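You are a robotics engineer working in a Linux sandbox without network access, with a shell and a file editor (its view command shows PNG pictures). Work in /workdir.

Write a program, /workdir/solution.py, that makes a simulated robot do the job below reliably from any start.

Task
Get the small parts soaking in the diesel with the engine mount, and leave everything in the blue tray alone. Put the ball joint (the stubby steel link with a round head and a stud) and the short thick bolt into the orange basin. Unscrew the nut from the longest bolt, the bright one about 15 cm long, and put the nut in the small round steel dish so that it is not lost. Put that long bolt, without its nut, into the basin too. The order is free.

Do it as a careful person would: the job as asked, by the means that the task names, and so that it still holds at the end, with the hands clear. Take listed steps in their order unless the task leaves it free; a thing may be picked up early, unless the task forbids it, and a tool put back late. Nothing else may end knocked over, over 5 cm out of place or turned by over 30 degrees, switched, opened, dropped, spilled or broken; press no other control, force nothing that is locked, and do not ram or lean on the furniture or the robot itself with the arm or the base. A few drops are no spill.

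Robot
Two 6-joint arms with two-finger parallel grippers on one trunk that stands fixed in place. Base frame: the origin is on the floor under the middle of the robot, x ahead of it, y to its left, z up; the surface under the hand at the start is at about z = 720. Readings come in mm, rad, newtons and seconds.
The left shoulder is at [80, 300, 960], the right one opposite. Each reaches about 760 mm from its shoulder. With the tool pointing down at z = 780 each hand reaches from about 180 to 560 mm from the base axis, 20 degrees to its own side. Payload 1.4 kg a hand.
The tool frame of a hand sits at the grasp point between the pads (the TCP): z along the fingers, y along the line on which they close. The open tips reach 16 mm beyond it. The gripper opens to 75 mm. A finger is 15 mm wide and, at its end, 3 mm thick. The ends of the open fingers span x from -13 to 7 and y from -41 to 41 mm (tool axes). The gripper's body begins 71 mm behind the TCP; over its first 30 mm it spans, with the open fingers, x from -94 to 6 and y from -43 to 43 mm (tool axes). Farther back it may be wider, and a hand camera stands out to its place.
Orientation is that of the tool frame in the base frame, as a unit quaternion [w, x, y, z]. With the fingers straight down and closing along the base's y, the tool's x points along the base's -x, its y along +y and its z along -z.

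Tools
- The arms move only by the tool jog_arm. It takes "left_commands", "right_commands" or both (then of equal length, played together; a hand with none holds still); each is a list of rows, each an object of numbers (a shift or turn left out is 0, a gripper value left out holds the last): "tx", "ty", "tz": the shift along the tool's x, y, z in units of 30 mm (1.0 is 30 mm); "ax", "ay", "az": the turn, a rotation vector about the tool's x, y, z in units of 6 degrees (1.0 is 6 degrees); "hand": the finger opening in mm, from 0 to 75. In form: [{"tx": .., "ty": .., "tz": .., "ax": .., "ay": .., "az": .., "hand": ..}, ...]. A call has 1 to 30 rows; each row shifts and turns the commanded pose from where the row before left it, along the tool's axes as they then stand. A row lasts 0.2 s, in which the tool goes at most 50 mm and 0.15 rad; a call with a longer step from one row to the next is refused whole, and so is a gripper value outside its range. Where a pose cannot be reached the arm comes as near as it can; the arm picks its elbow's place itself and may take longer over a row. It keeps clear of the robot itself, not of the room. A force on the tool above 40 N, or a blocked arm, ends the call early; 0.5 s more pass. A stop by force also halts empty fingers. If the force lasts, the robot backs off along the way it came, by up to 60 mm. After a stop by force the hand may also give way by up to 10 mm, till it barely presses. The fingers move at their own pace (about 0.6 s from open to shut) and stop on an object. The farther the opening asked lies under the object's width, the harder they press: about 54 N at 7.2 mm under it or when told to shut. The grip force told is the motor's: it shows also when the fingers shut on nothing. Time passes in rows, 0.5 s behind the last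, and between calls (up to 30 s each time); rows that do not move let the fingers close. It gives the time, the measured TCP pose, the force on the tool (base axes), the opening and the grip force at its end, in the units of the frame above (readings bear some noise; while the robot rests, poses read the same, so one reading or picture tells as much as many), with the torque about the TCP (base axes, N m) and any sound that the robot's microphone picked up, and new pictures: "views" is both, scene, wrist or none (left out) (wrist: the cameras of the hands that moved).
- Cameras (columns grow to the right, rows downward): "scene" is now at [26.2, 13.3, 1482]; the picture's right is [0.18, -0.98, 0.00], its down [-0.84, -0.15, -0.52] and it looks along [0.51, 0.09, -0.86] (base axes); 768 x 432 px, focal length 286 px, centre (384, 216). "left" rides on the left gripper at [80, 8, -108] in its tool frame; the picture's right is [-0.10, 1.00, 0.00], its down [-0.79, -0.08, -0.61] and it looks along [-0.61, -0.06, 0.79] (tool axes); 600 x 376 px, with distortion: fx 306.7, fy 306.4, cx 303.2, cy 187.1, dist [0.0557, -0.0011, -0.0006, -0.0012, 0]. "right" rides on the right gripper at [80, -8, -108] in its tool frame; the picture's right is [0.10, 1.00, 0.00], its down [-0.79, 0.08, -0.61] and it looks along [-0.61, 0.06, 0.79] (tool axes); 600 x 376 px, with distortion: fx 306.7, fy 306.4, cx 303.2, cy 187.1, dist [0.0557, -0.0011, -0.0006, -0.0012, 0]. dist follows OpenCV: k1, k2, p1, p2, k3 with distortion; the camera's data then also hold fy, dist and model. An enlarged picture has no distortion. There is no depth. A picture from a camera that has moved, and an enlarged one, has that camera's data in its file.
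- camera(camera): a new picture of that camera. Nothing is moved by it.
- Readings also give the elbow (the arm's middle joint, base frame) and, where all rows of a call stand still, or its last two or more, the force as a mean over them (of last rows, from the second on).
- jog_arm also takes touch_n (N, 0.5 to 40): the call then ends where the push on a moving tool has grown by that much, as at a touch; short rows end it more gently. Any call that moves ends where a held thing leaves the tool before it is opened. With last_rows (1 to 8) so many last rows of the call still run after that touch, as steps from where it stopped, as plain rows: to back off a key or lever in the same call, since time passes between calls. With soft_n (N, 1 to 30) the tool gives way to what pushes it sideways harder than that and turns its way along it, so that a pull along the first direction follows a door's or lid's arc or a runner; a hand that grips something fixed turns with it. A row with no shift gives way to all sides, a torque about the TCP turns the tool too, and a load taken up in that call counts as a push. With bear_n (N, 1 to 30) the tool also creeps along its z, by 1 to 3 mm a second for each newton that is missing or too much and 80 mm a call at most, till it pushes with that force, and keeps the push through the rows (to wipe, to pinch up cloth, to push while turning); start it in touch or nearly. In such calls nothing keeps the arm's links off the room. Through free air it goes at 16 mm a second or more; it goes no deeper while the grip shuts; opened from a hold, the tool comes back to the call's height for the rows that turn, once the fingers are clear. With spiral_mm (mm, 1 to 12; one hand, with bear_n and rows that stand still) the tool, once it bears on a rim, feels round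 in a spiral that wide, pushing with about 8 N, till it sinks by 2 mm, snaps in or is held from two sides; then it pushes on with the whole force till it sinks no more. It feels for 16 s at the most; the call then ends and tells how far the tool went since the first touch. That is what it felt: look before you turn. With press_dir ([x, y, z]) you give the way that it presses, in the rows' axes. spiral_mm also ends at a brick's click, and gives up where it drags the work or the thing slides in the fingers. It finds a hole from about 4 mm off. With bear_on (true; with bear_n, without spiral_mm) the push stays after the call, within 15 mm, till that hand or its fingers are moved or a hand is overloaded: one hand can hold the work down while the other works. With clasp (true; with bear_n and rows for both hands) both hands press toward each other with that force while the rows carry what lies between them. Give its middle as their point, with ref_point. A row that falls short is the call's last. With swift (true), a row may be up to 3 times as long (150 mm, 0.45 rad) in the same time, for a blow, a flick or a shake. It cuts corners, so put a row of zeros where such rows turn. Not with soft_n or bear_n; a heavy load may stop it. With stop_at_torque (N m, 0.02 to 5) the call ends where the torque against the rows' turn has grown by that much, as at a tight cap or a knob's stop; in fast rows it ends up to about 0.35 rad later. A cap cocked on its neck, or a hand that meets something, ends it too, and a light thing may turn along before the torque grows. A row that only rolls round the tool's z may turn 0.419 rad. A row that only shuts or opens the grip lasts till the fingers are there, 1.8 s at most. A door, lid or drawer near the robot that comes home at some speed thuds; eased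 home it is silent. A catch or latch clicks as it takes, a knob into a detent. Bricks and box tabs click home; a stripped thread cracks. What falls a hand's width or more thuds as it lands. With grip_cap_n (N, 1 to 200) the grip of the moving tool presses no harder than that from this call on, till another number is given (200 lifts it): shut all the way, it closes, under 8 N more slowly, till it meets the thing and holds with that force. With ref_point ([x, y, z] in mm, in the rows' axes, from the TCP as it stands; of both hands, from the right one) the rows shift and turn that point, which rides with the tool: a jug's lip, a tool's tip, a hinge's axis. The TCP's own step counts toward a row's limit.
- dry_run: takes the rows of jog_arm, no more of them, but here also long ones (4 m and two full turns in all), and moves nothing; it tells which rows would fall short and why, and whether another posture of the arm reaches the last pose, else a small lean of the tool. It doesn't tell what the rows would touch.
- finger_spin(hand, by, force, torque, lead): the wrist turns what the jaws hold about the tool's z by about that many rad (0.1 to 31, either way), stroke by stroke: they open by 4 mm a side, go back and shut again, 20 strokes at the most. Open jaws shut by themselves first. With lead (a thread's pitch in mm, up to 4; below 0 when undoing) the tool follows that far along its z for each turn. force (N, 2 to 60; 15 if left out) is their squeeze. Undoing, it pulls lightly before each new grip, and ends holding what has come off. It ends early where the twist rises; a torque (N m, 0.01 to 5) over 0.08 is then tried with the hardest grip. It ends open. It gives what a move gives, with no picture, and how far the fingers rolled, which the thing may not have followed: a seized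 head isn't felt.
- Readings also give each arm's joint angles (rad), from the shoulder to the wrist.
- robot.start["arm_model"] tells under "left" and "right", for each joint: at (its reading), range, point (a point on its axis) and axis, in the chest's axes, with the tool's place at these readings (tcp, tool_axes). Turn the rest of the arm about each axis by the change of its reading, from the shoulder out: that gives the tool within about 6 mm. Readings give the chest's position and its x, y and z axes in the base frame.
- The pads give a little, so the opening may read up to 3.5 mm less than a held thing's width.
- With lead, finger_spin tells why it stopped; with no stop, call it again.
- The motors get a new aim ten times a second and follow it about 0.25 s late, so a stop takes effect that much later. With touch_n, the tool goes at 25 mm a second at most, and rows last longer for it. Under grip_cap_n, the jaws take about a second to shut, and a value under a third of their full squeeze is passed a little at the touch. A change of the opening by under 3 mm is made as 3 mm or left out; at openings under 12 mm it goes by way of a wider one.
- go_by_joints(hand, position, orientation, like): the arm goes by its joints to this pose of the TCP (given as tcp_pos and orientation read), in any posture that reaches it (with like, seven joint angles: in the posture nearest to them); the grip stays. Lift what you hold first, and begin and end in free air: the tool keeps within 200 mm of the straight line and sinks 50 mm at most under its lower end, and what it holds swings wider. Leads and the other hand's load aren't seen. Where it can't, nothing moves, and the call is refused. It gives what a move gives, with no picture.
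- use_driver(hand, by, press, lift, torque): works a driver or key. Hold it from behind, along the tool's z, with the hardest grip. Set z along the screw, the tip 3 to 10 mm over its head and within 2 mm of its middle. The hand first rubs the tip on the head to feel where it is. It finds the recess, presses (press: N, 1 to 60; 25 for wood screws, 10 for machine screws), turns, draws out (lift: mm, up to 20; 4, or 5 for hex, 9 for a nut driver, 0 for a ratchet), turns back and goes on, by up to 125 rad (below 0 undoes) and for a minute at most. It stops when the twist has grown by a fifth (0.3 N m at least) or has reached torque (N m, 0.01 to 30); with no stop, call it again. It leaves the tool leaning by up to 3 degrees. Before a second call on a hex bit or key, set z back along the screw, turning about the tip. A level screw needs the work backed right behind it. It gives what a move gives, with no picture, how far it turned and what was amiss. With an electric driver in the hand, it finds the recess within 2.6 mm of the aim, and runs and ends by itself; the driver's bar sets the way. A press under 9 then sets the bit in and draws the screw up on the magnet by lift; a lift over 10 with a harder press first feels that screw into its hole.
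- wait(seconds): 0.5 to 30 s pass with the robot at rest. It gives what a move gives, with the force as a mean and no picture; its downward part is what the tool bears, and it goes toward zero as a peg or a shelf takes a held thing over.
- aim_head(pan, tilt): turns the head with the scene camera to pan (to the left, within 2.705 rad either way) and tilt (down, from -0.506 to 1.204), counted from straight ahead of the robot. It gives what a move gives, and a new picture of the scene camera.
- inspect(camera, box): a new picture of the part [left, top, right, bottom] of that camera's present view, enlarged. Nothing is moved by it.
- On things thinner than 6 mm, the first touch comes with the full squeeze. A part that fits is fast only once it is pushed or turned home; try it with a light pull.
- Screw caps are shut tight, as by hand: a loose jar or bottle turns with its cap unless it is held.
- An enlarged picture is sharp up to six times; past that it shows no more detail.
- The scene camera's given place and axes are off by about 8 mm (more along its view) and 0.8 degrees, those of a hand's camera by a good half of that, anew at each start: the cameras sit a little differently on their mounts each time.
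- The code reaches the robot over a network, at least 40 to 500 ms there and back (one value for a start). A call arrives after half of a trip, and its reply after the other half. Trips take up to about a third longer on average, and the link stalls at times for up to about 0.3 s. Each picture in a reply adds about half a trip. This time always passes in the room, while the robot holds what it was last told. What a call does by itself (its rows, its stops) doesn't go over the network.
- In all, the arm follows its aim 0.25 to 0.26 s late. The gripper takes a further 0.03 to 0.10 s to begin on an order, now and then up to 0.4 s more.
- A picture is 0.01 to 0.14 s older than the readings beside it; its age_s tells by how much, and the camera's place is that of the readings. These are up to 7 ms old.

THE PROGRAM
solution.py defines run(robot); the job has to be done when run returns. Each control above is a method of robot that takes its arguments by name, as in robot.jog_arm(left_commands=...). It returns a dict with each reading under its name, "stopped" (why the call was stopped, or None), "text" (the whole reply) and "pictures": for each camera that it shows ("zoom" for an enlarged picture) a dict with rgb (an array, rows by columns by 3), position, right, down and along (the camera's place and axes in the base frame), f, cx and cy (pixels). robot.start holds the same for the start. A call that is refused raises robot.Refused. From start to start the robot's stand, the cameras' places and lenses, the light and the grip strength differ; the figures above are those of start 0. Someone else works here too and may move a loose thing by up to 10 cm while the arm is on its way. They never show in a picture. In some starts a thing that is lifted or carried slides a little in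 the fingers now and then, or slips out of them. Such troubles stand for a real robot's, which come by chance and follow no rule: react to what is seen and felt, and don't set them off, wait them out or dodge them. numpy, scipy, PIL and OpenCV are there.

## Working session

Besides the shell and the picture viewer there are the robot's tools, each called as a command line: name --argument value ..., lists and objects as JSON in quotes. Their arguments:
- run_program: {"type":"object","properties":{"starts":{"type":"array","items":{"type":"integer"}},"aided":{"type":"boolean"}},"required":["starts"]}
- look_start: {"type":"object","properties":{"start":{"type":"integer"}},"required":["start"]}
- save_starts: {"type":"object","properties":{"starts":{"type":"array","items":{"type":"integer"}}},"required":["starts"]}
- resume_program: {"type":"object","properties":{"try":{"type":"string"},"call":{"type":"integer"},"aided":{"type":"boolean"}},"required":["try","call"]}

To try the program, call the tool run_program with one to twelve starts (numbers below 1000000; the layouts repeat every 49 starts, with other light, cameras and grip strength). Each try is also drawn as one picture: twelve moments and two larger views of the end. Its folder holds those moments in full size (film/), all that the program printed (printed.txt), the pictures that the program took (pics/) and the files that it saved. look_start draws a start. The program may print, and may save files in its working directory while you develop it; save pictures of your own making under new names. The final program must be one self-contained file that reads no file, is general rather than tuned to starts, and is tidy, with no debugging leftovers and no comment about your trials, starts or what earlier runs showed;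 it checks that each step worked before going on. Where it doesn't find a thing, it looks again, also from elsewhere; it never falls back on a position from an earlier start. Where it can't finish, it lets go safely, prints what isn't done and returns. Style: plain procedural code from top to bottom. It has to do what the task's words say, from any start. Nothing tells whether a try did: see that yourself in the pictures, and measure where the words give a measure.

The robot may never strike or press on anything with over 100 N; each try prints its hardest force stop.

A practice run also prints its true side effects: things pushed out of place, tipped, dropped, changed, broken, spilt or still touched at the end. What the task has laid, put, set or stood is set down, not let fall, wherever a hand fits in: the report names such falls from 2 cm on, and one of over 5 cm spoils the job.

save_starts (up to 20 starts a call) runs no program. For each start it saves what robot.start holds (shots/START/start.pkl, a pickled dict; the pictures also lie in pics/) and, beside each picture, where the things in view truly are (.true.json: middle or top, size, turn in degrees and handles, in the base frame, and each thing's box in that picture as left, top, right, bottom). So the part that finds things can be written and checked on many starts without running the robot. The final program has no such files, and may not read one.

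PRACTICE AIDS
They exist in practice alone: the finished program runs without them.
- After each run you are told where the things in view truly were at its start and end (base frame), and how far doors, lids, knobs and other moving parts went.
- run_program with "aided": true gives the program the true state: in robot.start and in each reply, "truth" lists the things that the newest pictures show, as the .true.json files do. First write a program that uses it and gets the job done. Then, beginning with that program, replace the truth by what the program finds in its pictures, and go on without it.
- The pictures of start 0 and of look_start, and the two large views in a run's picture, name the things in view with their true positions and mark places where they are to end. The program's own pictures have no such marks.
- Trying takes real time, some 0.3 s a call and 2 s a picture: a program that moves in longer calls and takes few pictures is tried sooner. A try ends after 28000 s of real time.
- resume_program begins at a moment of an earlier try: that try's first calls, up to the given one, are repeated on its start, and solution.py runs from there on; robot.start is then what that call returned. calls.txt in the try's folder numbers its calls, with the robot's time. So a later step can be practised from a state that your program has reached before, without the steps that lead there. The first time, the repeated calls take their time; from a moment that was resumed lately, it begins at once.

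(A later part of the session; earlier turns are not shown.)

```bash
cd /workdir; cat src/30_cam.py src/40_find.py
```

```text
# ---------------------------------------------------------------- cameras

def view_from(picture):
    axes = np.array([picture["right"], picture["down"], picture["along"]], float).T
    return {"rgb": picture["rgb"], "pose": frame(picture["position"], turn(turn_of(axes))),
            "focal": np.array([picture["f"], picture.get("fy", picture["f"])]),
            "centre": np.array([picture["cx"], picture["cy"]]), "dist": picture.get("dist")}


def pixels(view, points):
    seen = carry(inverse(view["pose"]), points)
    flat = seen[..., :2] / np.maximum(seen[..., 2:], 1e-3)
    if view["dist"] is not None:
        k1, k2, p1, p2, _ = view["dist"]
        x, y = np.clip(flat[..., 0], -2, 2), np.clip(flat[..., 1], -2, 2)
        r2 = x * x + y * y
        gain = 1 + r2 * (k1 + r2 * k2)
        flat = np.stack([x * gain + 2 * p1 * x * y + p2 * (r2 + 2 * x * x),
                         y * gain + p1 * (r2 + 2 * y * y) + 2 * p2 * x * y], -1)
    return flat * view["focal"] + view["centre"]


def on_level(pose, rays, height):
    """Where rays, given in a camera's own axes, meet the level plane at this height."""
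    rays = rays @ pose[:3, :3].T
    return pose[:3, 3] + rays * ((height - pose[2, 3]) / rays[..., 2:])


def plain_view(camera):
    """The camera's lens and its best known pose, without a new picture."""
    pose = nudged(S["lens"]["scene"]["pose"], S["head error"]) if camera == "scene" else hand_pose(camera) @ S["eye"][camera]
    return dict(S["lens"][camera], pose=pose)


def look(camera, points=None):
    """A new picture; with points, the enlarged part of the camera's view that holds them."""
    plain = plain_view(camera)
    if points is None:
        picture = act("camera", camera=camera)["pictures"][camera]
    else:
        size = np.array(plain["rgb"].shape[1::-1])
        spots = pixels(plain, points)
        low, high = np.clip(spots.min(0), 0, size), np.clip(spots.max(0), 0, size)
        half = size / 2 * np.clip(((high - low) / size).max(), 1 / 6, 1)
        middle = np.clip((low + high) / 2, half, size - half)
        box = np.r_[middle - half, middle + half].round().astype(int).tolist()
        picture = act("inspect", camera=camera, box=box)["pictures"]["zoom"]
    view = dict(view_from(picture), pose=plain["pose"], camera=camera)
    view["free"] = np.full(view["rgb"].shape[:2], 255, np.uint8)
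    if camera != "scene":
        for side in (1, -1):
            finger = (FINGER_HULL + [0, opening(camera) / 2, 0]) * [1, side, 1]
            corners = pixels(view, carry(hand_pose(camera), finger)).astype(np.int32)
            cv2.fillConvexPoly(view["free"], cv2.convexHull(corners), 0)
        body = pixels(view, carry(hand_pose(camera), BODY_HULL)).astype(np.int32)
        cv2.fillConvexPoly(view["free"], cv2.convexHull(body), 0)
    return view


def area_around(middle, reach):
    return np.array([middle[0] - reach, middle[0] + reach, middle[1] - reach, middle[1] + reach]).round()


def corners_of(area, height):
    return [(x, y, height) for x in area[:2] for y in area[2:]]


def area_grid(area, height, step):
    x, y = np.meshgrid(np.arange(area[0], area[1], step), np.arange(area[2], area[3], step), indexing="ij")
    return np.stack([x, y, np.full_like(x, height)], -1)


def plan_view(views, area, height, step):
    """The pictures as seen from straight above (rows along x, columns along y), and where they show anything."""
    grid = area_grid(area, height, float(step))
    image, seen = np.zeros(grid.shape, np.uint8), np.zeros(grid.shape[:2], bool)
    for view in views:
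        spots = pixels(view, grid).astype(np.float32)
        fineness = np.median(np.linalg.norm(np.diff(spots[::8, ::8], axis=1), axis=2)) / 8
        rgb = cv2.GaussianBlur(view["rgb"], (0, 0), max(0.3, 0.4 * fineness))
        free = cv2.remap(view["free"], spots, None, cv2.INTER_LINEAR) == 255
        image[free] = cv2.remap(rgb, spots, None, cv2.INTER_LINEAR)[free]
        seen |= free
    return image, seen


def brightness(rgb):
    return np.log(cv2.cvtColor(rgb, cv2.COLOR_RGB2GRAY).astype(np.float32) + 15)


def blur(image, width):
    return cv2.GaussianBlur(image, (0, 0), width)


def blur_seen(image, seen, width):
    weight = seen.astype(np.float32)
    return blur(image * weight, width) / np.maximum(blur(weight, width), 1e-3)


def peak(scores):
    return np.array(np.unravel_index(scores.argmax(), scores.shape))


# ---------------------------------------------------------------- calibration

def fingertip_shift(hand):
    """How far the fingertips appear from where they should, in the tool's axes."""
    tool = hand_pose(hand)
    view = look(hand, carry(tool, [(0, y, z) for y in (-52, 52) for z in (-5, 25)]))
    light = blur(brightness(view["rgb"]), 1.0)
    reach = int(0.1 * view["focal"][0])
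    slope_v, slope_u = (np.pad(slope, 3 * reach) for slope in np.gradient(light))
    outlines, normals, spots = [], [], []
    for side in (1, -1):
        corners = (FINGERTIP + [0, opening(hand) / 2, 0]) * [1, side, 1]
        marks = np.vstack([np.linspace(a, b, 6, endpoint=False) for a, b in zip(corners, corners[1:])] + [corners[-1]])
        along = unit(np.diff(pixels(view, carry(tool, marks)), axis=0))
        outlines.append((marks[1:] + marks[:-1]) / 2)
        normals.append(side * along[:, ::-1] * [-1, 1])
        expected, score = pixels(view, carry(tool, outlines[-1])), 0
        for (u, v), normal in zip(expected.round().astype(int) + 2 * reach, normals[-1]):
            window = np.s_[v:v + 2 * reach + 1, u:u + 2 * reach + 1]
            score = score + np.tanh(8 * (slope_u[window] * normal[0] + slope_v[window] * normal[1]))
        spots.append(expected + peak(score)[::-1] - reach)
    outline, normal, spot = np.vstack(outlines), np.vstack(normals), np.vstack(spots)
    shift = least_squares(lambda d: (pixels(view, carry(tool, outline + d)) - spot).ravel(), np.zeros(3)).x
    across = pixels(view, carry(tool, outline + shift))[:, None] + normal[:, None] * np.arange(-5, 5.1, 0.25)[:, None]
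    rise = np.gradient(map_coordinates(light, across[..., ::-1].transpose(2, 0, 1), order=1, mode="nearest"), axis=1)
    edge = across[np.arange(len(across)), rise.argmax(1)]
    return least_squares(lambda d: ((pixels(view, carry(tool, outline + d)) - edge) * normal).sum(1),
                         shift, loss="soft_l1").x


def stone_pattern(image, seen):
    light = brightness(image)
    return (blur_seen(light, seen, 1) - blur_seen(light, seen, 7)) * seen


def match_bench(view, pattern):
    """Rays of a hand camera and the spots of the bench's pattern that they show, or None."""
    first, half = view["pose"], 18
    for reach in (45, 6):
        image, seen = plan_view([view], BENCH_AREA, BENCH, 1)
        grid = area_grid(BENCH_AREA, BENCH, 1.0)
        seen &= np.linalg.norm(grid - view["pose"][:3, 3], axis=2) < 1.7 * (view["pose"][2, 3] - BENCH)
        own = stone_pattern(image, seen)
        usable = cv2.erode(seen.astype(np.uint8), np.ones((2 * half + 1,) * 2), borderValue=0)
        cells = 12 * np.argwhere(usable[::12, ::12])
        padded, pairs = np.pad(pattern, half + reach), []
        for i, j in cells[::1 + len(cells) // 250]:
            window = padded[i:i + 2 * (half + reach) + 1, j:j + 2 * (half + reach) + 1]
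            scores = cv2.matchTemplate(window, own[i - half:i + half + 1, j - half:j + half + 1], cv2.TM_CCOEFF_NORMED)
            a, b = peak(scores)
            if scores[a, b] > 0.5 and 0 < min(a, b) and max(a, b) < 2 * reach:
                fine = [(s[0] - s[2]) / (2 * (s[0] + s[2] - 2 * s[1]) - 1e-9)
                        for s in (scores[a - 1:a + 2, b], scores[a, b - 1:b + 2])]
                pairs.append((grid[i, j], grid[i, j] + [a + fine[0] - reach, b + fine[1] - reach, 0]))
        if len(pairs) < 20:
            return None
        here, there = np.array(pairs).transpose(1, 0, 2)
        agree = cv2.findHomography(here[:, :2], there[:, :2], cv2.RANSAC, 0.7 + reach / 25)[1].ravel() > 0
        if agree.sum() < 20:
            return None
        rays, spots = carry(inverse(view["pose"]), here[agree]), there[agree]
        fit = least_squares(lambda d: np.r_[(on_level(nudged(first, d), rays, BENCH) - spots).ravel(), d / POSE_SCALE / 50],
                            np.zeros(6), x_scale=POSE_SCALE)
        view = dict(view, pose=nudged(first, fit.x))
    thin = 1 + len(rays) // 60
    return rays[::thin], spots[::thin]


def beside_basin(hand, x, y, z, yaw, pitch, lean):
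    """A tool pose on the hand's own side of the basin."""
    side = SIDE[hand]
    return frame((S["basin"][0] + x, S["basin"][1] + y * side, z),
                 about("x", lean * side) @ about("y", pitch) @ about("z", yaw * side) @ DOWN)


def calibrate(tiles):
    """Measures the errors of the cameras' mounts and of the joints' zeros from views of the bench."""
    pattern, sights = stone_pattern(*plan_view(tiles, BENCH_AREA, BENCH, 1)), []
    head = plain_view("scene")["pose"]
    for hand in HANDS:
        shifts = []
        set_grip(hand, 75)
        for pose in (beside_basin(hand, *place) for place in CALIBRATION_POSES):
            if room_at(hand, pose, gripper_balls(hand, 75)) < 35:
                continue
            travel(hand, pose)
            if len(shifts) < 3:
                shifts.append(fingertip_shift(hand))
            match = match_bench(look(hand), pattern)
            if match:
                sights.append((hand, joints_of(hand), read_pose(hand), match[0], carry(inverse(head), match[1])))
        if sum(sight[0] == hand for sight in sights) < 3:
            raise Setback("the %s camera cannot be matched to the bench" % hand)
        S["eye"][hand] = shifted(S["eye"][hand], -np.median(shifts, axis=0))
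        park(hand)

    def unpack(errors, hand):
        own, at = errors[6:22] if hand == "left" else errors[22:38], S["model"][hand]["at"]
        arm = np.insert(own[:13], 2, 0) + np.r_[np.zeros(13), WRIST_SAG]
        arm[7:10] += chain(hand, at)[0][:3, 3] - chain(hand, at, arm)[0][:3, 3] + own[6:9]
        return arm, frame((6, 0, TIP), turn(own[13:])) @ frame((-6, 0, -TIP)) @ S["eye"][hand]

    def misfit(scaled):
        errors, misses = scaled * spread, [scaled]
        scene = nudged(head, errors[:6])
        for (hand, joints, read, rays, scene_rays), play in zip(sights, errors[38:].reshape(-1, 6)):
            arm, eye = unpack(errors, hand)
            pose = nudged(correction(hand, joints, arm) @ read, play) @ eye
            misses.append((on_level(pose, rays, BENCH) - on_level(scene, scene_rays, BENCH))[:, :2].ravel() / 0.7)
        return np.concatenate(misses)

    per_hand = [0.008] * 3 + [0.035] * 3 + [1] * 3 + [0.008, 0.008, 0.001, 0.004] + [0.006] * 3
    spread = np.r_[[7] * 3, [0.01] * 3, per_hand * 2, ([0.8] * 3 + [0.002] * 3) * len(sights)]
    errors = least_squares(misfit, np.zeros(len(spread)), max_nfev=6).x * spread
    S["head error"] = errors[:6]
    for hand in HANDS:
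        S["errors"][hand], S["eye"][hand] = unpack(errors, hand)


# ---------------------------------------------------------------- finding things

def edge_field(light, floor=0.05):
    """Two channels that tell the direction of the edges, whichever side is the brighter."""
    along_x, along_y = np.gradient(light)
    strength = along_x ** 2 + along_y ** 2 + floor ** 2
    return np.dstack([(along_x ** 2 - along_y ** 2) / strength, 2 * along_x * along_y / strength])


def correlate(image, template):
    """The sum of products for the template's middle at each pixel."""
    half = template.shape[0] // 2
    padded = cv2.copyMakeBorder(image, half, half, half, half, cv2.BORDER_CONSTANT)
    return cv2.matchTemplate(padded, template.astype(np.float32), cv2.TM_CCORR)


def ring_score(image, seen, radius):
    """For each pixel, the share of a circle round it that runs along edges."""
    x, y = np.mgrid[-radius - 4:radius + 5, -radius - 4:radius + 5]
    weight, angle = np.exp(-(np.hypot(x, y) - radius) ** 2 / 2), 2 * np.arctan2(y, x)
    field = edge_field(blur(brightness(image), 0.7)) * cv2.erode(seen.astype(np.uint8), np.ones((5, 5)))[..., None]
    return correlate(field, np.dstack([np.cos(angle), np.sin(angle)]) * (weight / weight.sum())[..., None])


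def orange(image):
    red, green, blue = blur(image, 1).astype(np.float32).transpose(2, 0, 1) + 10
    return (red > 1.35 * green) & (red > 1.8 * blue)


def find_basin():
    """Finds the basin, and the engine mount in it unless the basin stands where it stood.  False if it is not seen."""
    area, (radius, height) = np.array([300, 1100, -600, 600]), BASIN_WALL[-1]
    image, seen = plan_view([look("scene")], area, BENCH + height, 2)
    x, y = np.mgrid[-110:111, -110:111]
    wall = (np.hypot(x, y) > 70) & (np.hypot(x, y) < 100)
    colour = correlate((orange(image) & seen).astype(np.float32), wall / wall.sum())
    if colour.max() < 0.3:
        return False
    area = area_around(area[::2] + 2 * peak(colour), 270)
    view = look("scene", corners_of(area_around(area[::2] + 270, 235), BENCH + height))
    image, seen = plan_view([view], area, BENCH + height, 1)
    rim = np.minimum(ring_score(image, seen, radius + 5), ring_score(image, seen, radius - 5))[230:310, 230:310]
    basin = area[::2] + 230 + peak(rim)
    note("basin", basin, colour.max(), rim.max())
    if rim.max() < 0.2:
        return False
    if "basin" not in S or np.linalg.norm(basin - S["basin"]) > 3:
        score, mount = find_mount(view, basin)
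        note("mount", score, mount[:2, 3] - basin, heading(mount[:, 0]))
        if score < 0.5:
            return False
        S.update(basin=basin, mount=mount)
    return True


def find_mount(view, basin):
    """The best fit of the bright top edges of the engine mount's two plates: its score and the mount's pose."""
    area = area_around(basin, 190)
    image, _ = plan_view([view], area, BENCH + MOUNT_BLOCKS[1, 1, 2], 1)
    (xx, xy), (_, yy) = map(np.gradient, np.gradient(blur(np.log(image.min(2).astype(np.float32) + 15), 1.8)))
    x, y, best = *np.mgrid[-105:106, -105:106], (0, 0, 0, 0)
    for yaw in range(-90, 90, 2):
        c, s = about("z", yaw)[:2, 0].tolist()
        ridges = np.clip(-20 * (c * c * xx + 2 * c * s * xy + s * s * yy), 0, 1)
        deep, wide = c * x + s * y, abs(c * y - s * x)
        lines = np.exp(-(deep - 3) ** 2) + np.exp(-(deep - 50) ** 2)
        plates, beyond = lines * (wide < 60), lines * (abs(wide - 74) < 8)
        scores = correlate(cv2.dilate(ridges, np.ones((2, 2))), (plates - beyond) / plates.sum())[90:290, 90:290]
        best = max(best, (scores.max(), yaw, *(area[::2] + 90 + peak(scores))))
    return best[0], frame((*best[2:], BENCH), about("z", best[1]))


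def find_dish(camera, area):
    """Finds the dish by its rim.  False if it is not seen."""
    radius, height = DISH_WALL[-1]
    view = look(camera, corners_of(area, BENCH + height) if camera == "scene" else None)
    image, seen = plan_view([view], area, BENCH + height, 1)
    scores = ring_score(image, seen & ~orange(image), radius)
    note("dish", camera, area[::2] + peak(scores), scores.max())
    if scores.max() < 0.25:
        return False
    S["dish"] = area[::2] + peak(scores)
    return True


def steel_features(light, seen=None):
    """Edge direction, darkness and highlights of a plan view at 0.5 mm a pixel, brought to 1 mm a pixel."""
    light = blur(light, 0.8)
    matt = cv2.morphologyEx(light, cv2.MORPH_OPEN, cv2.getStructuringElement(cv2.MORPH_ELLIPSE, (13, 13)))
    around = blur(matt, 20) if seen is None else blur_seen(matt, seen, 20)
    features = np.dstack([edge_field(light), 1.5 * np.clip(around - matt, -0.3, 0.6), 2 * np.clip(light - matt - 0.3, 0, 0.8)])
    if seen is not None:
        features *= cv2.erode(seen.astype(np.uint8), np.ones((7, 7)))[..., None]
    return np.ascontiguousarray(blur(features, 1.8)[::2, ::2])


def sketch(name, axes, ray):
    """The features that a part with these axes shows in a plan view, when it is seen along the ray."""
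    half = int(max(np.hypot(*end) for piece in PARTS[name]["pieces"] for end in piece[:2])) + 18
    spots = (area_grid([-half, half + 0.1] * 2, 0, 0.5) @ axes).astype(np.float32)
    grey, nearest, ray = np.zeros(spots.shape[:2]), np.full(spots.shape[:2], np.inf), ray @ axes
    for start, end, radius, finish in PARTS[name]["pieces"]:
        start, end = np.r_[start, 0], np.r_[end, 0]
        along = unit(end - start)
        sideways = unit(np.cross(along, ray))
        inward = np.cross(sideways, along)
        length, across, depth = ((spots - start) @ np.array([along, sideways, inward]).T).transpose(2, 0, 1)
        chord, slope = np.sqrt(np.maximum(radius ** 2 - across ** 2, 0)), ray @ along + 1e-6
        caps = -length / slope, (along @ (end - start) - length) / slope
        wall = (-chord - depth) / (ray @ inward)
        enter = np.maximum(wall, np.minimum(*caps))
        hit = (enter < np.minimum((chord - depth) / (ray @ inward), np.maximum(*caps))) & (enter < nearest)
        dark, shine, width = FINISHES[finish]
        grey[hit] = dark + shine * np.exp(-(across[hit] / radius / width) ** 4) * (enter == wall)[hit]
        nearest[hit] = enter[hit]
    body = (nearest < np.inf).astype(np.float32)
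    return steel_features(np.log(15 + np.where(body > 0, grey, 110 * (1 - 0.6 * blur(body, 6)))).astype(np.float32))


def find_part(name, views, area, allowed=None, like=None):
    """The best fit of a lying part in these pictures: its score and its pose.  With like, it lies about that way round."""
    height = BENCH + PARTS[name]["height"]
    image, seen = plan_view(views, area, height, 0.5)
    features, spots = steel_features(brightness(image), seen), area_grid(area, height, 1.0)
    allowed = np.ones(spots.shape[:2], bool) if allowed is None else allowed

    def fit(yaw, roll, cell, reach):
        window = np.s_[max(cell[0] - reach, 0):cell[0] + reach, max(cell[1] - reach, 0):cell[1] + reach]
        template = sketch(name, about("z", yaw) @ about("x", roll), unit(spots[cell] - views[0]["pose"][:3, 3]))
        weight, own = np.minimum(1, 4 * blur(np.linalg.norm(template, axis=2), 2)), (template ** 2).sum()
        common, energy = correlate(features[window], template), correlate((features[window] ** 2).sum(2), weight)
        scores = common * (1.4 / (np.maximum(energy, 0) + own) + 0.3 / own) * allowed[window]
        return float(scores.max()), yaw, roll, tuple(peak(scores) + [window[0].start, window[1].start])

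    step = 4 if name in ("long bolt", "bare bolt") else 30 if name == "nut" else 10
    yaws, flips, rolls = range(0, 360, step), (0, 180), (0, 180) if name == "ball joint" else (0,)
    if like is not None:
        yaws, flips, rolls = heading(like[:, 0]) + np.arange(-40, 41, step), (0,), (0 if like[2, 2] > 0 else 180,)
    _, yaw, _, cell = max(fit(yaw, roll, tuple(np.array(allowed.shape) // 2), 1000) for yaw in yaws for roll in rolls)
    fits = [fit(yaw + flip + change, roll, cell, 130)
            for flip, roll, change in product(flips, rolls, np.linspace(-step, step, 7))]
    score, yaw, roll, cell = max(fits)
    note(name, "score", score, "at", spots[cell], "yaw", yaw % 360, "roll", roll,
         "next", max([0] + [f[0] for f in fits if abs(f[1] - yaw) > 90 or f[2] != roll]))
    return score, frame(spots[cell], about("z", yaw) @ about("x", roll))


def survey():
    """Enlarged pictures of the bench within the arms' reach."""
    return [look("scene", corners_of([x, x + 250, y - 190, y + 190], BENCH)) for x in (500, 280) for y in (-360, 360, 0)]


def changes(before, after, area):
    """How much two surveys differ around each spot of a plan view, and where that is not just from a thing that has gone."""
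    old, new = (brightness(plan_view(views, area, BENCH + 8, 1)[0]) for views in (before, after))
    change, was, now = (blur(np.abs(blur(light, 1) - blur(light, 12)), 2.5) for light in (new - old, old, new))
    return change, (change > 0.15) & (blur(now, 3) > 0.7 * blur(was, 3))


def past_rim(spots, middle, wall):
    """How far outside a vessel's rim the head camera's lines of sight to these spots pass."""
    head, (radius, height) = plain_view("scene")["pose"], wall[-1]
    return np.linalg.norm(on_level(head, carry(inverse(head), spots), BENCH + height)[..., :2] - middle, axis=-1) - radius


def on_open_bench(spots):
    return ((past_rim(spots, S["basin"], BASIN_WALL) > 6) & (past_rim(spots, S["dish"], DISH_WALL) > 6)
            & (np.linalg.norm(spots[..., :2] - S["dish"], axis=-1) > DISH_WALL[-1][0] + 4))


def locate(name, tiles):
    """The pose of a part that lies on the bench, or None.  A part seen before is sought only where something is new."""
    spots = area_grid(BENCH_AREA, BENCH + 8, 1.0)
    allowed = on_open_bench(spots)
    if name in S["located"]:
        lying, before = S["located"][name]
        change, new = changes(before, tiles, BENCH_AREA)
        if change[np.linalg.norm(spots - lying[:3, 3], axis=2) < 30].max() < 0.15:
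            return lying
        allowed &= cv2.dilate((new & allowed).astype(np.uint8), np.ones((25, 25))) > 0
    if not allowed.any():
        return None
    score, lying = find_part(name, tiles, BENCH_AREA, allowed)
    return lying if score > 0.4 else None


def search_with_hands(name):
    """Looks for a part with the hands' cameras, from either side of the basin."""
    for hand in HANDS:
        pose = beside_basin(hand, -200, 340, 930, 35, 0, 0)
        if room_at(hand, pose, gripper_balls(hand, 75)) > 35:
            set_grip(hand, 75)
            travel(hand, pose)
            view, area = look(hand), area_around(S["basin"] + [-110, 300 * SIDE[hand]], 200)
            park(hand)
            spots = area_grid(area, BENCH, 1.0)
            apart = np.min([np.linalg.norm(spots[..., :2] - S[vessel], axis=2) for vessel in ("basin", "dish")], axis=0)
            score, lying = find_part(name, [view], area, apart > BASIN_WALL[0][0])
            if score > (0.5 if name == "ball joint" else 0.7):
                return lying
    return None


def new_in_basin(before, after):
    area = area_around(S["basin"], BASIN_WALL[3][0])
    inside = np.linalg.norm(area_grid(area, BENCH, 1.0)[..., :2] - S["basin"], axis=2) < BASIN_WALL[3][0]
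    count = (changes(before, after, area)[1] & inside).sum()
    note("new in basin", count)
    return count > 100


def nut_in_dish():
    """Whether a dark spot of a nut's size lies on the dish's bright floor."""
    area = area_around(S["dish"], 80)
    image, _ = plan_view([look("scene", corners_of(area, BENCH))], area, BENCH + 5, 1)
    spots = area_grid(area, BENCH + 5, 1.0)
    floor = ((np.linalg.norm(spots[..., :2] - S["dish"], axis=2) < DISH_WALL[0][0] - 5)
             & (past_rim(spots, S["dish"], DISH_WALL) < -6) & (past_rim(spots, S["basin"], BASIN_WALL) > 12))
    light = brightness(image)
    dark = blur(np.clip(np.median(light[floor]) - light, 0, 1) * floor, 4).max() if floor.any() else 0
    note("dark in dish", dark)
    return dark > 0.15
```

```bash
cd /workdir; cat src/50_handle.py src/60_nut.py src/80_begin.py
```

```text
# ---------------------------------------------------------------- taking and setting down

def holds(hand):
    return 5 < opening(hand) < 35


def plan_grasp(hand, name, lying):
    """The best way to grip the lying part across its axis: the tool's pose, or None."""
    fingers, tips = gripper_balls(hand, 36), np.array([(x, y, TIP) for x in (-5, 6) for y in (-9, 9)])
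    swings, grips, options = range(0, 360, 30) if name == "nut" else (0, 180), PARTS[name]["grips"], []
    for grip, swing, pitch, lean in product(grips, swings, (0, 12, 24, 36, 48, -15, -30), (0, 10, -10, 20, -20, 30, -30)):
        axes = about("z", heading(lying[:, 0]) + swing) @ about("x", 180 + lean) @ about("y", -pitch)
        grasp = frame(carry(lying, (grip, 0, 0)), axes)
        grasp = backed(grasp, (carry(grasp, tips)[:, 2].min() - BENCH - 0.5) / axes[2, 2])
        cost = 0.15 * abs(pitch) + 0.4 * abs(lean) + 12 * (swing == 180 and name != "nut") + 14 * (grip != grips[0])
        options.append((min(clearance(placed(grasp, fingers)), 22) - cost, cost, grasp))
    best = (-1000, None)
    for hope, cost, grasp in sorted(options, key=lambda option: -option[0]):
        if hope > best[0]:
            merit = min(room_at(hand, grasp, fingers), room_at(hand, backed(grasp, 60), fingers), 22) - cost
            if merit > max(best[0], 3 - cost):
                best = (merit, grasp)
    note("grasp", hand, name, best[0], None if best[1] is None else best[1][:3, 2])
    return best[1]


def take(hand, name, lying, grasp):
    """Takes up a lying part, after a last look at it from close by."""
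    set_grip(hand, 36)
    travel(hand, backed(grasp, 60), within=3)
    score, seen = find_part(name, [look(hand)], area_around(lying[:2, 3], 110), like=lying)
    if (score < 0.35 or distance(seen, lying) > 8 or (degrees_between(seen, lying) > 15 and name != "nut")) and S["doubted"] is not lying:
        S["doubted"] = lying
        raise Setback("the %s is not where it was" % name)
    line(hand, backed(grasp, 15), within=1.2)
    line(hand, grasp, pace=5)
    settle(hand, grasp, 3, tries=2)
    note("at grasp", change_between(hand_pose(hand), grasp)[:3])
    if not 5 < set_grip(hand, 0) < 24:
        line(hand, backed(grasp, 60), grip=36)
        raise Setback("the %s hand missed the %s" % (hand, name))
    note("gripped", name, opening(hand), change_between(hand_pose(hand), grasp)[:3])
    S["held"][hand], S["in hand"][hand] = name, inverse(grasp) @ lying
    line(hand, shifted(grasp, (5, 0, 22)), pace=8)


def plan_release(hand, spots, yaws):
    """The best way to lay the held part at one of the spots (x, y, cost): the tool's pose and its way out."""
    name = S["held"][hand]
    in_tool = np.vstack([gripper_balls(hand, opening(hand) + 14), load_balls(hand)])
    from_middle = inverse(S["in hand"][hand] @ frame(PARTS[name]["middle"]))
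    pitches = {"long bolt": (0, 2, -2), "bare bolt": (0, 2, -2), "nut": range(-50, 51, 10)}.get(name, (0, 15, -15, 30, -30))
    options = []
    for yaw, pitch, roll in product(yaws, pitches, range(0, 360, 10)):
        turned = frame(axes=about("z", yaw) @ about("y", pitch) @ about("x", roll)) @ from_middle
        for x, y, cost in spots if turned[2, 2] < -0.45 else ():
            balls = placed(shifted(turned, (x, y, 0)), in_tool)
            level = (floor_under(balls) + balls[:, 3] - balls[:, 2]).max() + 1.5
            crowding = max([0] + [4 - gap_between(balls + [0, 0, level, 0], laid) for laid in S["laid"]])
            for height in level, level + 7:
                gap = min(clearance(balls + [0, 0, height, 0]), 15)
                merit = gap - cost - 0.7 * height - 0.4 * crowding - 6 * turned[2, 2]
                options.append((merit, gap, shifted(turned, (x, y, height))))
    for merit, gap, tool in sorted(options, key=lambda option: -option[0]):
        if gap > 3 and room_at(hand, tool, in_tool) > gap - 3:
            for away in unit(np.outer((0, 1, 4), UP) - tool[:3, 2]):
                if min(room_at(hand, shifted(tool, step * away), in_tool) for step in (30, 60, 90)) > gap - 3:
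                    note("release", hand, name, "gap", gap, "middle", carry(tool @ inverse(from_middle), (0, 0, 0)),
                         "axis", (tool @ inverse(from_middle))[:3, 0], "z", tool[:3, 2], "away", away)
                    return tool, away
    raise Setback("the %s hand has no way to set the %s down" % (hand, name))


def set_down(hand, tool, away):
    """Lowers the held part from the start of its way in, lets go and comes out again."""
    line(hand, shifted(tool, 12 * away), pace=15, within=2)
    line(hand, tool, pace=5)
    settle(hand, tool, 4, tries=2)
    if not holds(hand):
        raise Setback("the %s is no longer in the %s hand" % (S["held"][hand], hand))
    note("at release", change_between(hand_pose(hand), tool)[:3])
    set_grip(hand, opening(hand) + 14)
    S["held"][hand] = None
    line(hand, shifted(tool, 90 * away), pace=12)


def put_in_basin(hand):
    name, planned_for = S["held"][hand], None
    for _ in range(4):
        if not find_basin() and planned_for is None:
            raise Setback("the basin is not to be seen")
        if S["basin"] is planned_for:
            laid = placed(tool, load_balls(hand))
            set_down(hand, tool, away)
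            S["laid"].append(laid)
            return
        planned_for = S["basin"]
        spots = [(*carry(S["mount"], (*np.add(SOAKING_PLACES[name], shift), 0))[:2], 0.5 * np.hypot(*shift))
                 for shift in ((0, 0), (-6, 0), (-14, 0), (-4, 12), (-4, -12))]
        turns = (90, -90, 84, -84, 96, -96) if name == "bare bolt" else range(0, 360, 15)
        tool, away = plan_release(hand, spots, heading(S["mount"][:, 0]) + np.array(turns))
        travel(hand, shifted(tool, 90 * away), within=4)
    raise Setback("the basin keeps moving")


def put_in_dish(hand):
    for _ in range(4):
        planned_for = S["dish"]
        inward = unit(S["model"][hand]["point"][0][:2] - planned_for)
        spots = [(*(planned_for + shift * inward), 0.1 * abs(shift)) for shift in (0, 15, -15, -30)]
        tool, away = plan_release(hand, spots, heading(inward) + np.arange(0, 360, 20))
        travel(hand, shifted(tool, 90 * away), within=4)
        if not (find_dish(hand, area_around(planned_for, 200)) or find_dish("scene", area_around(planned_for, 200))):
            raise Setback("the dish is not to be seen")
        if np.linalg.norm(S["dish"] - planned_for) < 10:
            return set_down(hand, tool, away)
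    raise Setback("the dish keeps moving")


def put_back(hand):
    """Lays the held part on the free bench, where both hands reach it, its tip towards the robot."""
    tool, away = plan_release(hand, WORK_PLACES + np.r_[S["basin"], 0], range(120, 241, 15))
    travel(hand, shifted(tool, 90 * away), within=4)
    set_down(hand, tool, away)


# ---------------------------------------------------------------- the long bolt and its nut

def hand_over():
    """Passes the long bolt from the left hand into the right one, which takes it from the side."""
    if S["in hand"]["left"][0, 0] < 0 or inverse(S["in hand"]["left"])[0, 3] > -30:
        return put_back("left")
    giving = np.vstack([gripper_balls("left", 36), load_balls("left")])
    taking, options = gripper_balls("right", 60), []
    for (x, y, cost), height, yaw, lean in product(WORK_PLACES, (830, 855, 880), (135, 150), (0, 15, -15)):
        bolt = frame((*(S["basin"] + [x, y]), height), about("z", yaw))
        left, right = bolt @ frame(axes=about("x", lean)) @ inverse(S["in hand"]["left"]), bolt @ SIDE_GRIP
        gap = min(room_at("right", right, taking), 35)
        if gap > 10:
            poses = left, backed(left, 50), shifted(left, 110 * right[:3, 2])
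            gap = min(gap, *[room_at("left", pose, giving) for pose in poses])
            options.append((gap - 0.1 * height - 0.1 * abs(lean) - cost, gap, left, right))
    _, gap, left, right = max(options, key=lambda option: option[0], default=(0, 0, None, None))
    if gap < 10:
        raise Setback("there is no place to pass the bolt")
    note("handover", gap, right[:3, 3], right[:3, 2], left[:3, 2])
    waiting = shifted(left, 110 * right[:3, 2])
    travel("left", waiting, within=3)
    set_grip("right", 60)
    travel("right", right, within=2)
    left = hand_pose("right") @ inverse(right) @ left
    line("left", left, pace=12, within=1.5)
    look("right"); look("scene", corners_of(area_around(right[:2, 3], 130), right[2, 3]))
    set_grip("right", 0)
    note("passed", opening("right"), change_between(hand_pose("right"), right)[:3])
    if not 6 < opening("right") < 12:
        set_grip("right", 60)
        line("left", waiting)
        raise Setback("the right hand missed the bolt")
    S["held"], S["in hand"]["right"] = {"left": None, "right": S["held"]["left"]}, inverse(SIDE_GRIP)
    line("left", backed(left, 50), grip=36)
    if not holds("right"):
        raise Setback("the bolt was lost as it was passed")


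def over_nut(bolt, along, roll):
    """The left tool's pose on the bolt's axis, facing its tip."""
    return bolt @ frame((along, 0, 0), about("y", -90) @ about("z", 180 + roll))


def plan_unscrewing():
    """Where the right hand is to hold the bolt, tip up, and the roll at which the left hand's strokes begin."""
    holding, turning = np.vstack([gripper_balls("right", 10), load_balls("right")]), gripper_balls("left", 38)
    options = []
    for (x, y, cost), height, yaw, tilt in product(WORK_PLACES, (845, 865, 885), (135, 150), (10, 20, 30)):
        bolt = frame((*(S["basin"] + [x, y]), height), about("z", yaw) @ about("y", tilt - 90))
        gap = min(room_at("right", bolt @ SIDE_GRIP, holding), 32)
        options.append((gap - 0.1 * height - 0.1 * tilt - cost, gap, bolt))
    for _, gap, bolt in sorted(options, key=lambda option: -option[0]):
        for first in (75, 60, 90, 45) if gap > 15 else ():
            poses = [over_nut(bolt, along, first - roll) for along in (45, 135) for roll in (-10, 90, 190)]
            if all(room_at("left", pose, turning) > 20 for pose in poses):
                note("unscrew at", gap, bolt[:3, 3], bolt[:3, 0], first)
                return bolt, first
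    raise Setback("there is no place to unscrew the nut")


def left_on_bolt():
    """The left tool's place in the frame of the bolt that the right hand holds."""
    return carry(inverse(held_pose("right")), hand_pose("left")[:3, 3])


def centre_on_grip(roll, before=None):
    """Corrects where the bolt is taken to be by where the shut left hand has been drawn."""
    across, closing = over_nut(np.eye(4), 0, roll)[:3, :2].T
    shift = (left_on_bolt() @ closing) * closing
    if before is not None:
        shift += ((left_on_bolt() + before) @ across / 2) * across
    S["in hand"]["right"] = S["in hand"]["right"] @ frame(0.7 * shift)


def feel_for_nut(first):
    """Pinches its way down the thread, from two sides in turn, until the fingertips meet the nut; then opens around it."""
    for step, along in enumerate(range(84, 43, -5)):
        roll = first - 90 * (step % 2)
        line("left", over_nut(held_pose("right"), along, roll), pace=10, within=1.5, grip=38)
        width = set_grip("left", 7)
        note("feel", along, width, left_on_bolt())
        if width > 8.2:
            centre_on_grip(roll)
        if width > NUT_WIDTH - 3.5 and step > 0:
            along = left_on_bolt()[0] - 10
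            line("left", over_nut(held_pose("right"), along, first), pace=10, grip=38)
            return along
    raise Setback("the nut was not felt on the bolt")


def roll_left(start, end, first_roll, last_roll, grip, before=(), after=()):
    """One half turn of the left hand about the bolt, with straight moves to other places on the bolt around it."""
    marks = [*((along, first_roll) for along in before), *np.linspace((start, first_roll), (end, last_roll), 9)[1:],
             *((along, last_roll) for along in after)]
    follow("left", as_read("left", [over_nut(held_pose("right"), *mark) for mark in marks]), 8, grip, swift=True)


def unscrew():
    """Turns the nut off in half turns.  A light pull behind each tells whether it has come free."""
    bolt, first = plan_unscrewing()
    park("left")
    travel("right", bolt @ SIDE_GRIP, within=2)
    set_grip("left", 38)
    travel("left", over_nut(held_pose("right"), 130, first), within=3)
    look("left"); look("scene", corners_of(area_around(bolt[:2, 3], 130), bolt[2, 3]))
    along, last = feel_for_nut(first), first - 180
    look("left")
    for stroke in range(60):
        settle("left", over_nut(held_pose("right"), along, first), 2.5)
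        before = left_on_bolt()
        roll_left(along, along + THREAD_PITCH / 2, first, last, NUT_WIDTH - 3, after=[along + 14])
        along += THREAD_PITCH / 2
        if stroke % 6 == 0 or left_on_bolt()[0] - before[0] > 3.5: note(stroke, before - [along, 0, 0], left_on_bolt() - [before[0], 0, 0], opening("left"), opening("right"), S["in hand"]["right"][:3, 3])
        if not holds("right"):
            raise Setback("the bolt has left the right hand")
        if opening("left") < NUT_WIDTH - 2:
            line("left", over_nut(held_pose("right"), along + 14, last), grip=38)
            roll_left(along + 14, 110, last, first, 38)
            along = feel_for_nut(first)
            continue
        if left_on_bolt()[0] - before[0] > 5:
            line("left", over_nut(held_pose("right"), along + 28, last), pace=8)
            if left_on_bolt()[0] - before[0] > 16:
                break
        centre_on_grip(last, before)
        line("left", over_nut(held_pose("right"), along, last), pace=15)
        roll_left(along, along, last, first, 38)
    else:
        raise Setback("the nut does not come off")
    note("off after", stroke + 1)
    S["held"], S["in hand"]["left"] = {"left": "nut", "right": "bare bolt"}, frame((0, 0, 5), about("x", 180))
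    S["to do"] = ["nut", "bare bolt"] + [name for name in S["to do"] if name != "long bolt"]
    S["located"]["nut"] = S["located"]["bare bolt"] = S["located"]["long bolt"]
    line("left", over_nut(held_pose("right"), along + 55, last), grip=0)
    look("left")


# ---------------------------------------------------------------- the job

def read_start(robot):
    start = robot.start
    S.clear()
    S.update({"robot": robot, "reading": start, "chest": np.array(start["chest position"], float),
              "model": {hand: {key: np.array(value, float) for key, value in start["arm_model"][hand].items()} for hand in HANDS},
              "lens": {camera: view_from(picture) for camera, picture in start["pictures"].items()},
              "errors": {hand: np.zeros(14) for hand in HANDS}, "head error": np.zeros(6),
              "to do": ["long bolt", "ball joint", "short bolt"], "held": dict.fromkeys(HANDS), "in hand": {},
              "located": {}, "doubted": None, "laid": []})
    S["aim"] = {hand: read_pose(hand) for hand in HANDS}
    S["eye"] = {hand: inverse(read_pose(hand)) @ S["lens"][hand]["pose"] for hand in HANDS}


def find_vessels():
    if not any(find_basin() for _ in range(3)):
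        raise Setback("the basin with the engine mount was not found")
    if not any(find_dish("scene", np.array([400, 950, y, y + 650])) for y in (0, -650, -325)):
        raise Setback("the dish was not found")


def prepare():
    """Clears the head camera's view, finds the vessels and calibrates."""
    for hand in HANDS:
        follow(hand, as_read(hand, [shifted(hand_pose(hand), 70 * UP), parking_pose(hand)]), 45)
    S["lens"]["scene"] = view_from(act("aim_head", pan=0.0, tilt=1.0)["pictures"]["scene"])
    find_vessels()
    calibrate(survey())
    del S["basin"]


def fetch(name):
    """Looks the bench over with both hands parked, and takes the part up unless it has arrived where it belongs."""
    for hand in HANDS:
        park(hand)
    find_vessels()
    tiles = survey()
    lying = locate(name, tiles)
    if lying is None and name in S["located"]:
        if nut_in_dish() if name == "nut" else name in SOAKING_PLACES and new_in_basin(S["located"][name][1], tiles):
            return S["to do"].remove(name)
    if lying is None:
        lying = search_with_hands(name)
    if lying is None:
        raise Setback("the %s was not found" % name)
    S["located"][name] = lying, tiles
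    for hand in HANDS if name in ("long bolt", "bare bolt", "nut") else HANDS[::-1]:
        grasp = plan_grasp(hand, name, lying)
        if grasp is not None:
            return take(hand, name, lying, grasp)
    raise Setback("neither hand can reach the %s" % name)


def next_step(name):
    left, right = S["held"]["left"], S["held"]["right"]
    if left == "nut":
        put_in_dish("left")
    elif right in SOAKING_PLACES:
        park("left")
        put_in_basin("right")
    elif right == "long bolt" and np.abs(S["in hand"]["right"] @ SIDE_GRIP - np.eye(4))[:3, :3].max() < 0.1:
        unscrew()
    elif left in ("long bolt", "bare bolt"):
        hand_over()
    elif left or right:
        put_back("left" if left else "right")
    else:
        fetch(name)


def recover():
    """After a setback: feels what the hands still hold, draws the empty ones back, and lays the long bolt down to begin it anew."""
    for hand in HANDS:
        if S["held"][hand] and set_grip(hand, 0) < 5:
            print("the %s has slipped from the %s hand" % (S["held"][hand], hand))
            S["held"][hand] = None
    for hand in HANDS:
        away = backed(hand_pose(hand), 55)
        if not S["held"][hand] and distance(away, parking_pose(hand)) > 100 and posture(hand, away, joints_of(hand)) is not None:
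            line(hand, away, pace=12, grip=38)
    for hand in HANDS:
        if S["held"][hand] == "long bolt":
            park(OTHER[hand])
            put_back(hand)


def work():
    """Goes from step to step until each part is done or has met with too many setbacks."""
    setbacks, upset = Counter(), False
    while any(setbacks[name] < 7 for name in S["to do"]):
        name = S["held"]["left"] or S["held"]["right"] or next(name for name in S["to do"] if setbacks[name] < 7)
        setbacks[name] += 0.1
        if setbacks[name] > 12:
            break
        try:
            if upset:
                recover()
            elif setbacks[name] > 7 and name in S["held"].values():
                put_back("left" if S["held"]["left"] else "right")
            else:
                next_step(name)
            upset = False
            checkpoint("s%d" % CALLS[0])
        except Setback as setback:
            print(setback)
            look("scene"); look("left"); look("right")
            setbacks[name] += 1
            upset = True


def run(robot):
    read_start(robot)
    try:
        prepare()
        work()
        for hand in HANDS:
            if S["held"][hand]:
                put_back(hand)
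            park(hand)
    except Setback as setback:
        print(setback)
    print("Not done: " + ", ".join(S["to do"]) if S["to do"] else "All done.")
```

```bash
cd /workdir; cat dev/hooks.py dev/build.sh dev/full.py dev/n.sh dev/ed.py dev/off.py dev/p1.py dev/fake.py dev/lv.py
```

```text
# ======== development hooks
import pickle, time
np.set_printoptions(precision=2, suppress=True, linewidth=170)
LOG = []
def note(*a):
    _print("[%.0f]" % S["reading"]["clock"], *[round(float(x), 2) if isinstance(x, (float, np.floating)) else (tuple(round(float(y), 2) for y in x) if isinstance(x, tuple) else x) for x in a], file=NOTES[0], flush=True)
import builtins, sys
_print = builtins.print
NOTES = [sys.stdout]
def print(*a):
    if NOTES[0] is not sys.stdout: note("!!", *a)
    if not str(a[0]).startswith("   "): _print(*[str(x)[:70] for x in a])
_look = look
def look(camera, points=None):
    v = _look(camera, points); v["index"] = len(LOG)
    import sys
    LOG.append(dict(v, tag=sys._getframe(1).f_code.co_name, clock=S["reading"]["clock"], hands={h: hand_pose(h) for h in HANDS}, widths={h: opening(h) for h in HANDS}))
    return v
def checkpoint(name):
    d = {k: v for k, v in S.items() if k not in ("robot",) and (k != "tiles" or name == "cal")}
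    d["lens"] = {k: dict(v, rgb=np.zeros(v["rgb"].shape[:2] + (0,))) for k, v in d["lens"].items()}
    d["reading"] = {k: v for k, v in d["reading"].items() if k != "pictures"}
    d["located"] = {k: (p, [LOG_INDEX(t) for t in tiles]) for k, (p, tiles) in d["located"].items()}
    pickle.dump(d, open("S_%s.pkl" % name, "wb")); note("checkpoint", name, "calls", CALLS[0])
LOG_INDEX = lambda t: t["index"]
CALLS = [0]
def count_calls(robot):
    class P:
        def __getattr__(s, k):
            a = getattr(robot, k)
            if not callable(a) or k == "Refused": return a
            def f(**kw):
                CALLS[0] += 1
                r = a(**kw)
                for t in r.get("truth") or []:
                    p = t.get("centre") or t.get("middle")
                    if p and t["name"] in ("ball joint", "wash basin", "thick short bolt", "longest bolt", "bolt nut", "steel parts dish", "engine mount"):
                        if t["name"] not in TRUTH or np.abs(np.subtract(p, TRUTH[t["name"]])).max() > 1.5: note("   truth", t["name"], p, t.get("turn_deg", t.get("yaw", "")))
                        TRUTH[t["name"]] = p
                if r.get("stopped"): print("   STOPPED", k, r["stopped"])
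                if "sound" in r.get("text", "") or "heard" in r.get("text", ""): print("   SOUND", [l for l in r["text"].split("\n") if "sound" in l or "heard" in l])
                return r
            return f
    return P()
TRUTH = {}
def restore(robot, path):
    S.update(pickle.load(open(path, "rb"))); S["robot"] = robot
    import os
    L = pickle.load(open(os.path.dirname(path) + "/log.pkl", "rb"))
    un = lambda l: dict(l, rgb=cv2.imdecode(l["rgb"], 1), free=cv2.imdecode(l["free"], 0))
    S["located"] = {k: (p, [un(L[i]) for i in tiles]) for k, (p, tiles) in S.get("located", {}).items()}
    if robot: S["reading"] = robot.wait(seconds=0.5)
def dump():
    for l in LOG:
        l["rgb"] = cv2.imencode(".jpg", l["rgb"], [1, 97])[1]; l["free"] = cv2.imencode(".png", l["free"])[1]
    pickle.dump(LOG, open("log.pkl", "wb"))
def run(robot):
    NOTES[0] = open("notes.txt", "w")
    t = time.time(); c = time.process_time()
    try: trial(count_calls(robot))
    finally:
        dump(); print("real", round(time.time() - t), "cpu", round(time.process_time() - c))
#!/bin/bash
# build.sh trial.py : development build
cd /workdir
cat src/*.py | sed 's/^def run(robot)/def real_run(robot)/' > dev/prog.py
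cat dev/hooks.py >> dev/prog.py
cat dev/prog.py $1 > solution.py
python3 -m py_compile solution.py
def trial(robot): real_run(robot)
#!/bin/bash
# n.sh run_start [t0 t1 [extra grep -v]]
awk -v a=${2:-0} -v b=${3:-99999} '{t=substr($1,2)+0; if (t>=a && t<=b) print}' /workdir/runs/$1/notes.txt | grep -v "checkpoint\|\] basin \|\] mount\|dish scene\|\] feel\|\] [0-9]* \[\|${4:-truth}" | cut -c1-175
def sub(path, old, new, count=1):
    path='/workdir/src/'+path
    s=open(path).read(); assert old in s,(path,old); open(path,'w').write(s.replace(old,new,count))
def cut(path,a,b,new):
    path='/workdir/src/'+path
    s=open(path).read(); i=s.index(a); j=s.index(b,i) if b else len(s); open(path,'w').write(s[:i]+new+s[j:])
H,A,C,F,T,N,J='10_head.py','20_arm.py','30_cam.py','40_find.py','50_handle.py','60_nut.py','80_begin.py'
import sys; sys.path.insert(0,'/workdir/dev')
import prog
from prog import *
import json,glob
def note(*a): print(*[round(float(x),2) if isinstance(x,(float,np.floating)) else x for x in a])
prog.note=note
def save(im,f='/tmp/m.png'): cv2.imwrite(f,cv2.cvtColor(im,cv2.COLOR_RGB2BGR) if im.ndim==3 else im)
def rundir(n,s=None): return sorted(glob.glob(f'/workdir/runs/{n:03d}_start{"*" if s is None else s}'))[0]
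def loadlog(d):
    L=pickle.load(open(d+'/log.pkl','rb'))
    for l in L:
        l['rgb']=cv2.imdecode(l['rgb'],1); l['free']=cv2.imdecode(l['free'],0)
    return L
def gam(im,g=0.7): return (255*(im/255.)**g).astype(np.uint8)
def grid(ims,cols,scale=1,f='/tmp/m.png'):
    from mont import mont
    mont([cv2.cvtColor(i,cv2.COLOR_RGB2BGR) for i in ims],cols,f,scale)
def label(l,i):
    im=gam(l['rgb'],0.8).copy(); cv2.putText(im,f"{i} {l['tag']} {l['clock']:.0f}",(5,15),0,0.5,(255,255,0),1); return im
def basin_true(s):
    return np.array([t for t in json.load(open(f'/workdir/shots/{s%49}/pics/000_scene.true.json'))['things'] if t['name']=='wash basin'][0]['centre'][:2])
def init(st):
    S['head error']=np.zeros(6)
    S.update(reading=st, chest=np.array(st["chest position"], float), head_error=np.zeros(6),
             model={hand: {key: np.array(value, float) for key, value in st["arm_model"][hand].items()} for hand in HANDS},
             errors={hand: np.zeros(14) for hand in HANDS}, held=dict.fromkeys(HANDS), lying={},
             lens={camera: view_from(picture) for camera, picture in st["pictures"].items()})
    S["eye"] = {hand: inverse(read_pose(hand)) @ S["lens"][hand]["pose"] for hand in HANDS}
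from off import *
import time
def setup(s):
    st=pickle.load(open(f'/workdir/shots/{s}/start.pkl','rb')); init(st)
    b=basin_true(s); S['basin']=b; S['dish']=b+[30,320]; S['mount']=frame((b[0]+10,b[1]-20,720),about('z',30))
    return b
def apart(a,b): return (np.linalg.norm(a[:,None,:3]-b[:,:3],axis=2)-a[:,3:]-b[:,3]).min()
if __name__=='__main__':
  for s in range(6):
    b=setup(s)
    # handover
    res=[]
    for dx,dy in ((-190,250),(-170,270),(-200,200),(-150,300)):
      for z in (790,820,850,880):
        for yaw in (125,135,145,155):
          for el in (0,15,30):
            B=frame((b[0]+dx,b[1]+dy,z),about('z',yaw))
            L=B@frame((-42,0,10),np.diag([1,-1,-1]))
            R=B@frame((0,0,0),about('x',-el))@frame((0,5,0),np.array([[-1,0,0],[0,0,-1],[0,-1,0]]).T)
            qL,qR=posture('left',L),posture('right',R)
            if qL is None or qR is None: continue
            a,c=arm_balls('left',qL,10),arm_balls('right',qR,30)
            res.append((round(min(clearance(a),clearance(c))),round(apart(a,c)),dx,dy,z,yaw,el,qR.round(2)))
    res.sort(key=lambda r:-min(r[0],40)+0.1*r[4])
    print(s,b,len(res))
    for r in res[:4]: print('   ',r)
from p1 import *
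import sys
WID={'long bolt':8.4,'bare bolt':8.4,'short bolt':8.4,'ball joint':15,'nut':16.5}
PW=prog.plan_way
def fake(s, rng=None):
    S.clear(); b=setup(s); S["reading"]=dict(S['reading']); S['reading']['clock']=0
    S.update({"to do": ["long bolt", "ball joint", "short bolt"], "in hand": {}, "located": {}, "laid": [], "doubted": None})
    S['aim']={h:read_pose(h) for h in HANDS}
    W={'long bolt':frame((*(b+[-213,270]),728.5),about('z',180)),'short bolt':frame((*(b+[-251,-170]),727),about('z',180)),'ball joint':frame((*(b+[-161,-252]),731),about('z',180))}
    def follow(hand,poses,pace,grip=None,swift=False):
        q=joints_of(hand); a=read_pose(hand)
        for p in poses:
            n=int(max(distance(a,p)/30,degrees_between(a,p)/8))+1
            for k in range(1,n+1):
                q2=posture(hand,nudged(a,change_between(a,p)*k/n),q,0.0)
                if q2 is None: print('   !!! unreachable on path',hand,p[:3,3]); continue
                q=q2
            a=p
        S['reading'][hand+'_joint angles']=q; S['reading'][hand+'_tcp_pos']=a[:3,3]
        x,y,z,w=Rotation.from_matrix(a[:3,:3]).as_quat(); S['reading'][hand+'_orientation']=[w,x,y,z]; S['aim'][hand]=a
        if grip is not None:
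            S["reading"][hand+"_gripper_width"]=max(grip,WID.get(S["held"][hand],8.4) if grip!=14 and grip!=7 else 16.5)
    prog.follow=follow
    def pw(hand,a,b_,m):
        t=time.time(); w=PW(hand,a,b_,m); import sys
        m<45 and print('   way',hand,sys._getframe(2).f_code.co_name,m,None if w is None else (len(w),round(max(chain(hand,q)[0][2,3] for q in w))),round(time.time()-t,1)); return w
    prog.plan_way=pw
    prog.look=lambda *a,**k:None
    prog.find_basin=lambda:True; prog.find_dish=lambda *a:True
    prog.find_part=lambda name,*a,**k:(0.9,W[name])
    prog.survey=lambda:None
    prog.locate=lambda n,t:None if n in S['located'] else W[n]
    prog.nut_in_dish=lambda:True; prog.new_in_basin=lambda *a:True
    for h in HANDS: follow(h,[parking_pose(h)],1)
    return b,W
if __name__=='__main__':
  for s in map(int,sys.argv[1:]):
    b,W=fake(s); print('-----',s,b); t=time.time()
    try:
        while S['to do']: next_step(S['to do'][0])
    except Setback as e: print('SETBACK',e)
    print(time.time()-t)
from off import *
L=loadlog(rundir(int(sys.argv[1].split('_')[0]),sys.argv[1].split('_')[1] if '_' in sys.argv[1] else None))
if len(sys.argv)==2: print([(i,l['tag'],l['camera'],round(l['clock'])) for i,l in enumerate(L)])
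else:
    idx=[int(x) for x in sys.argv[2].split(',')]
    grid([cv2.resize(label(L[i],i),(600,376)) for i in idx],int(sys.argv[3]) if len(sys.argv)>3 else 3,float(sys.argv[4]) if len(sys.argv)>4 else 1)
```

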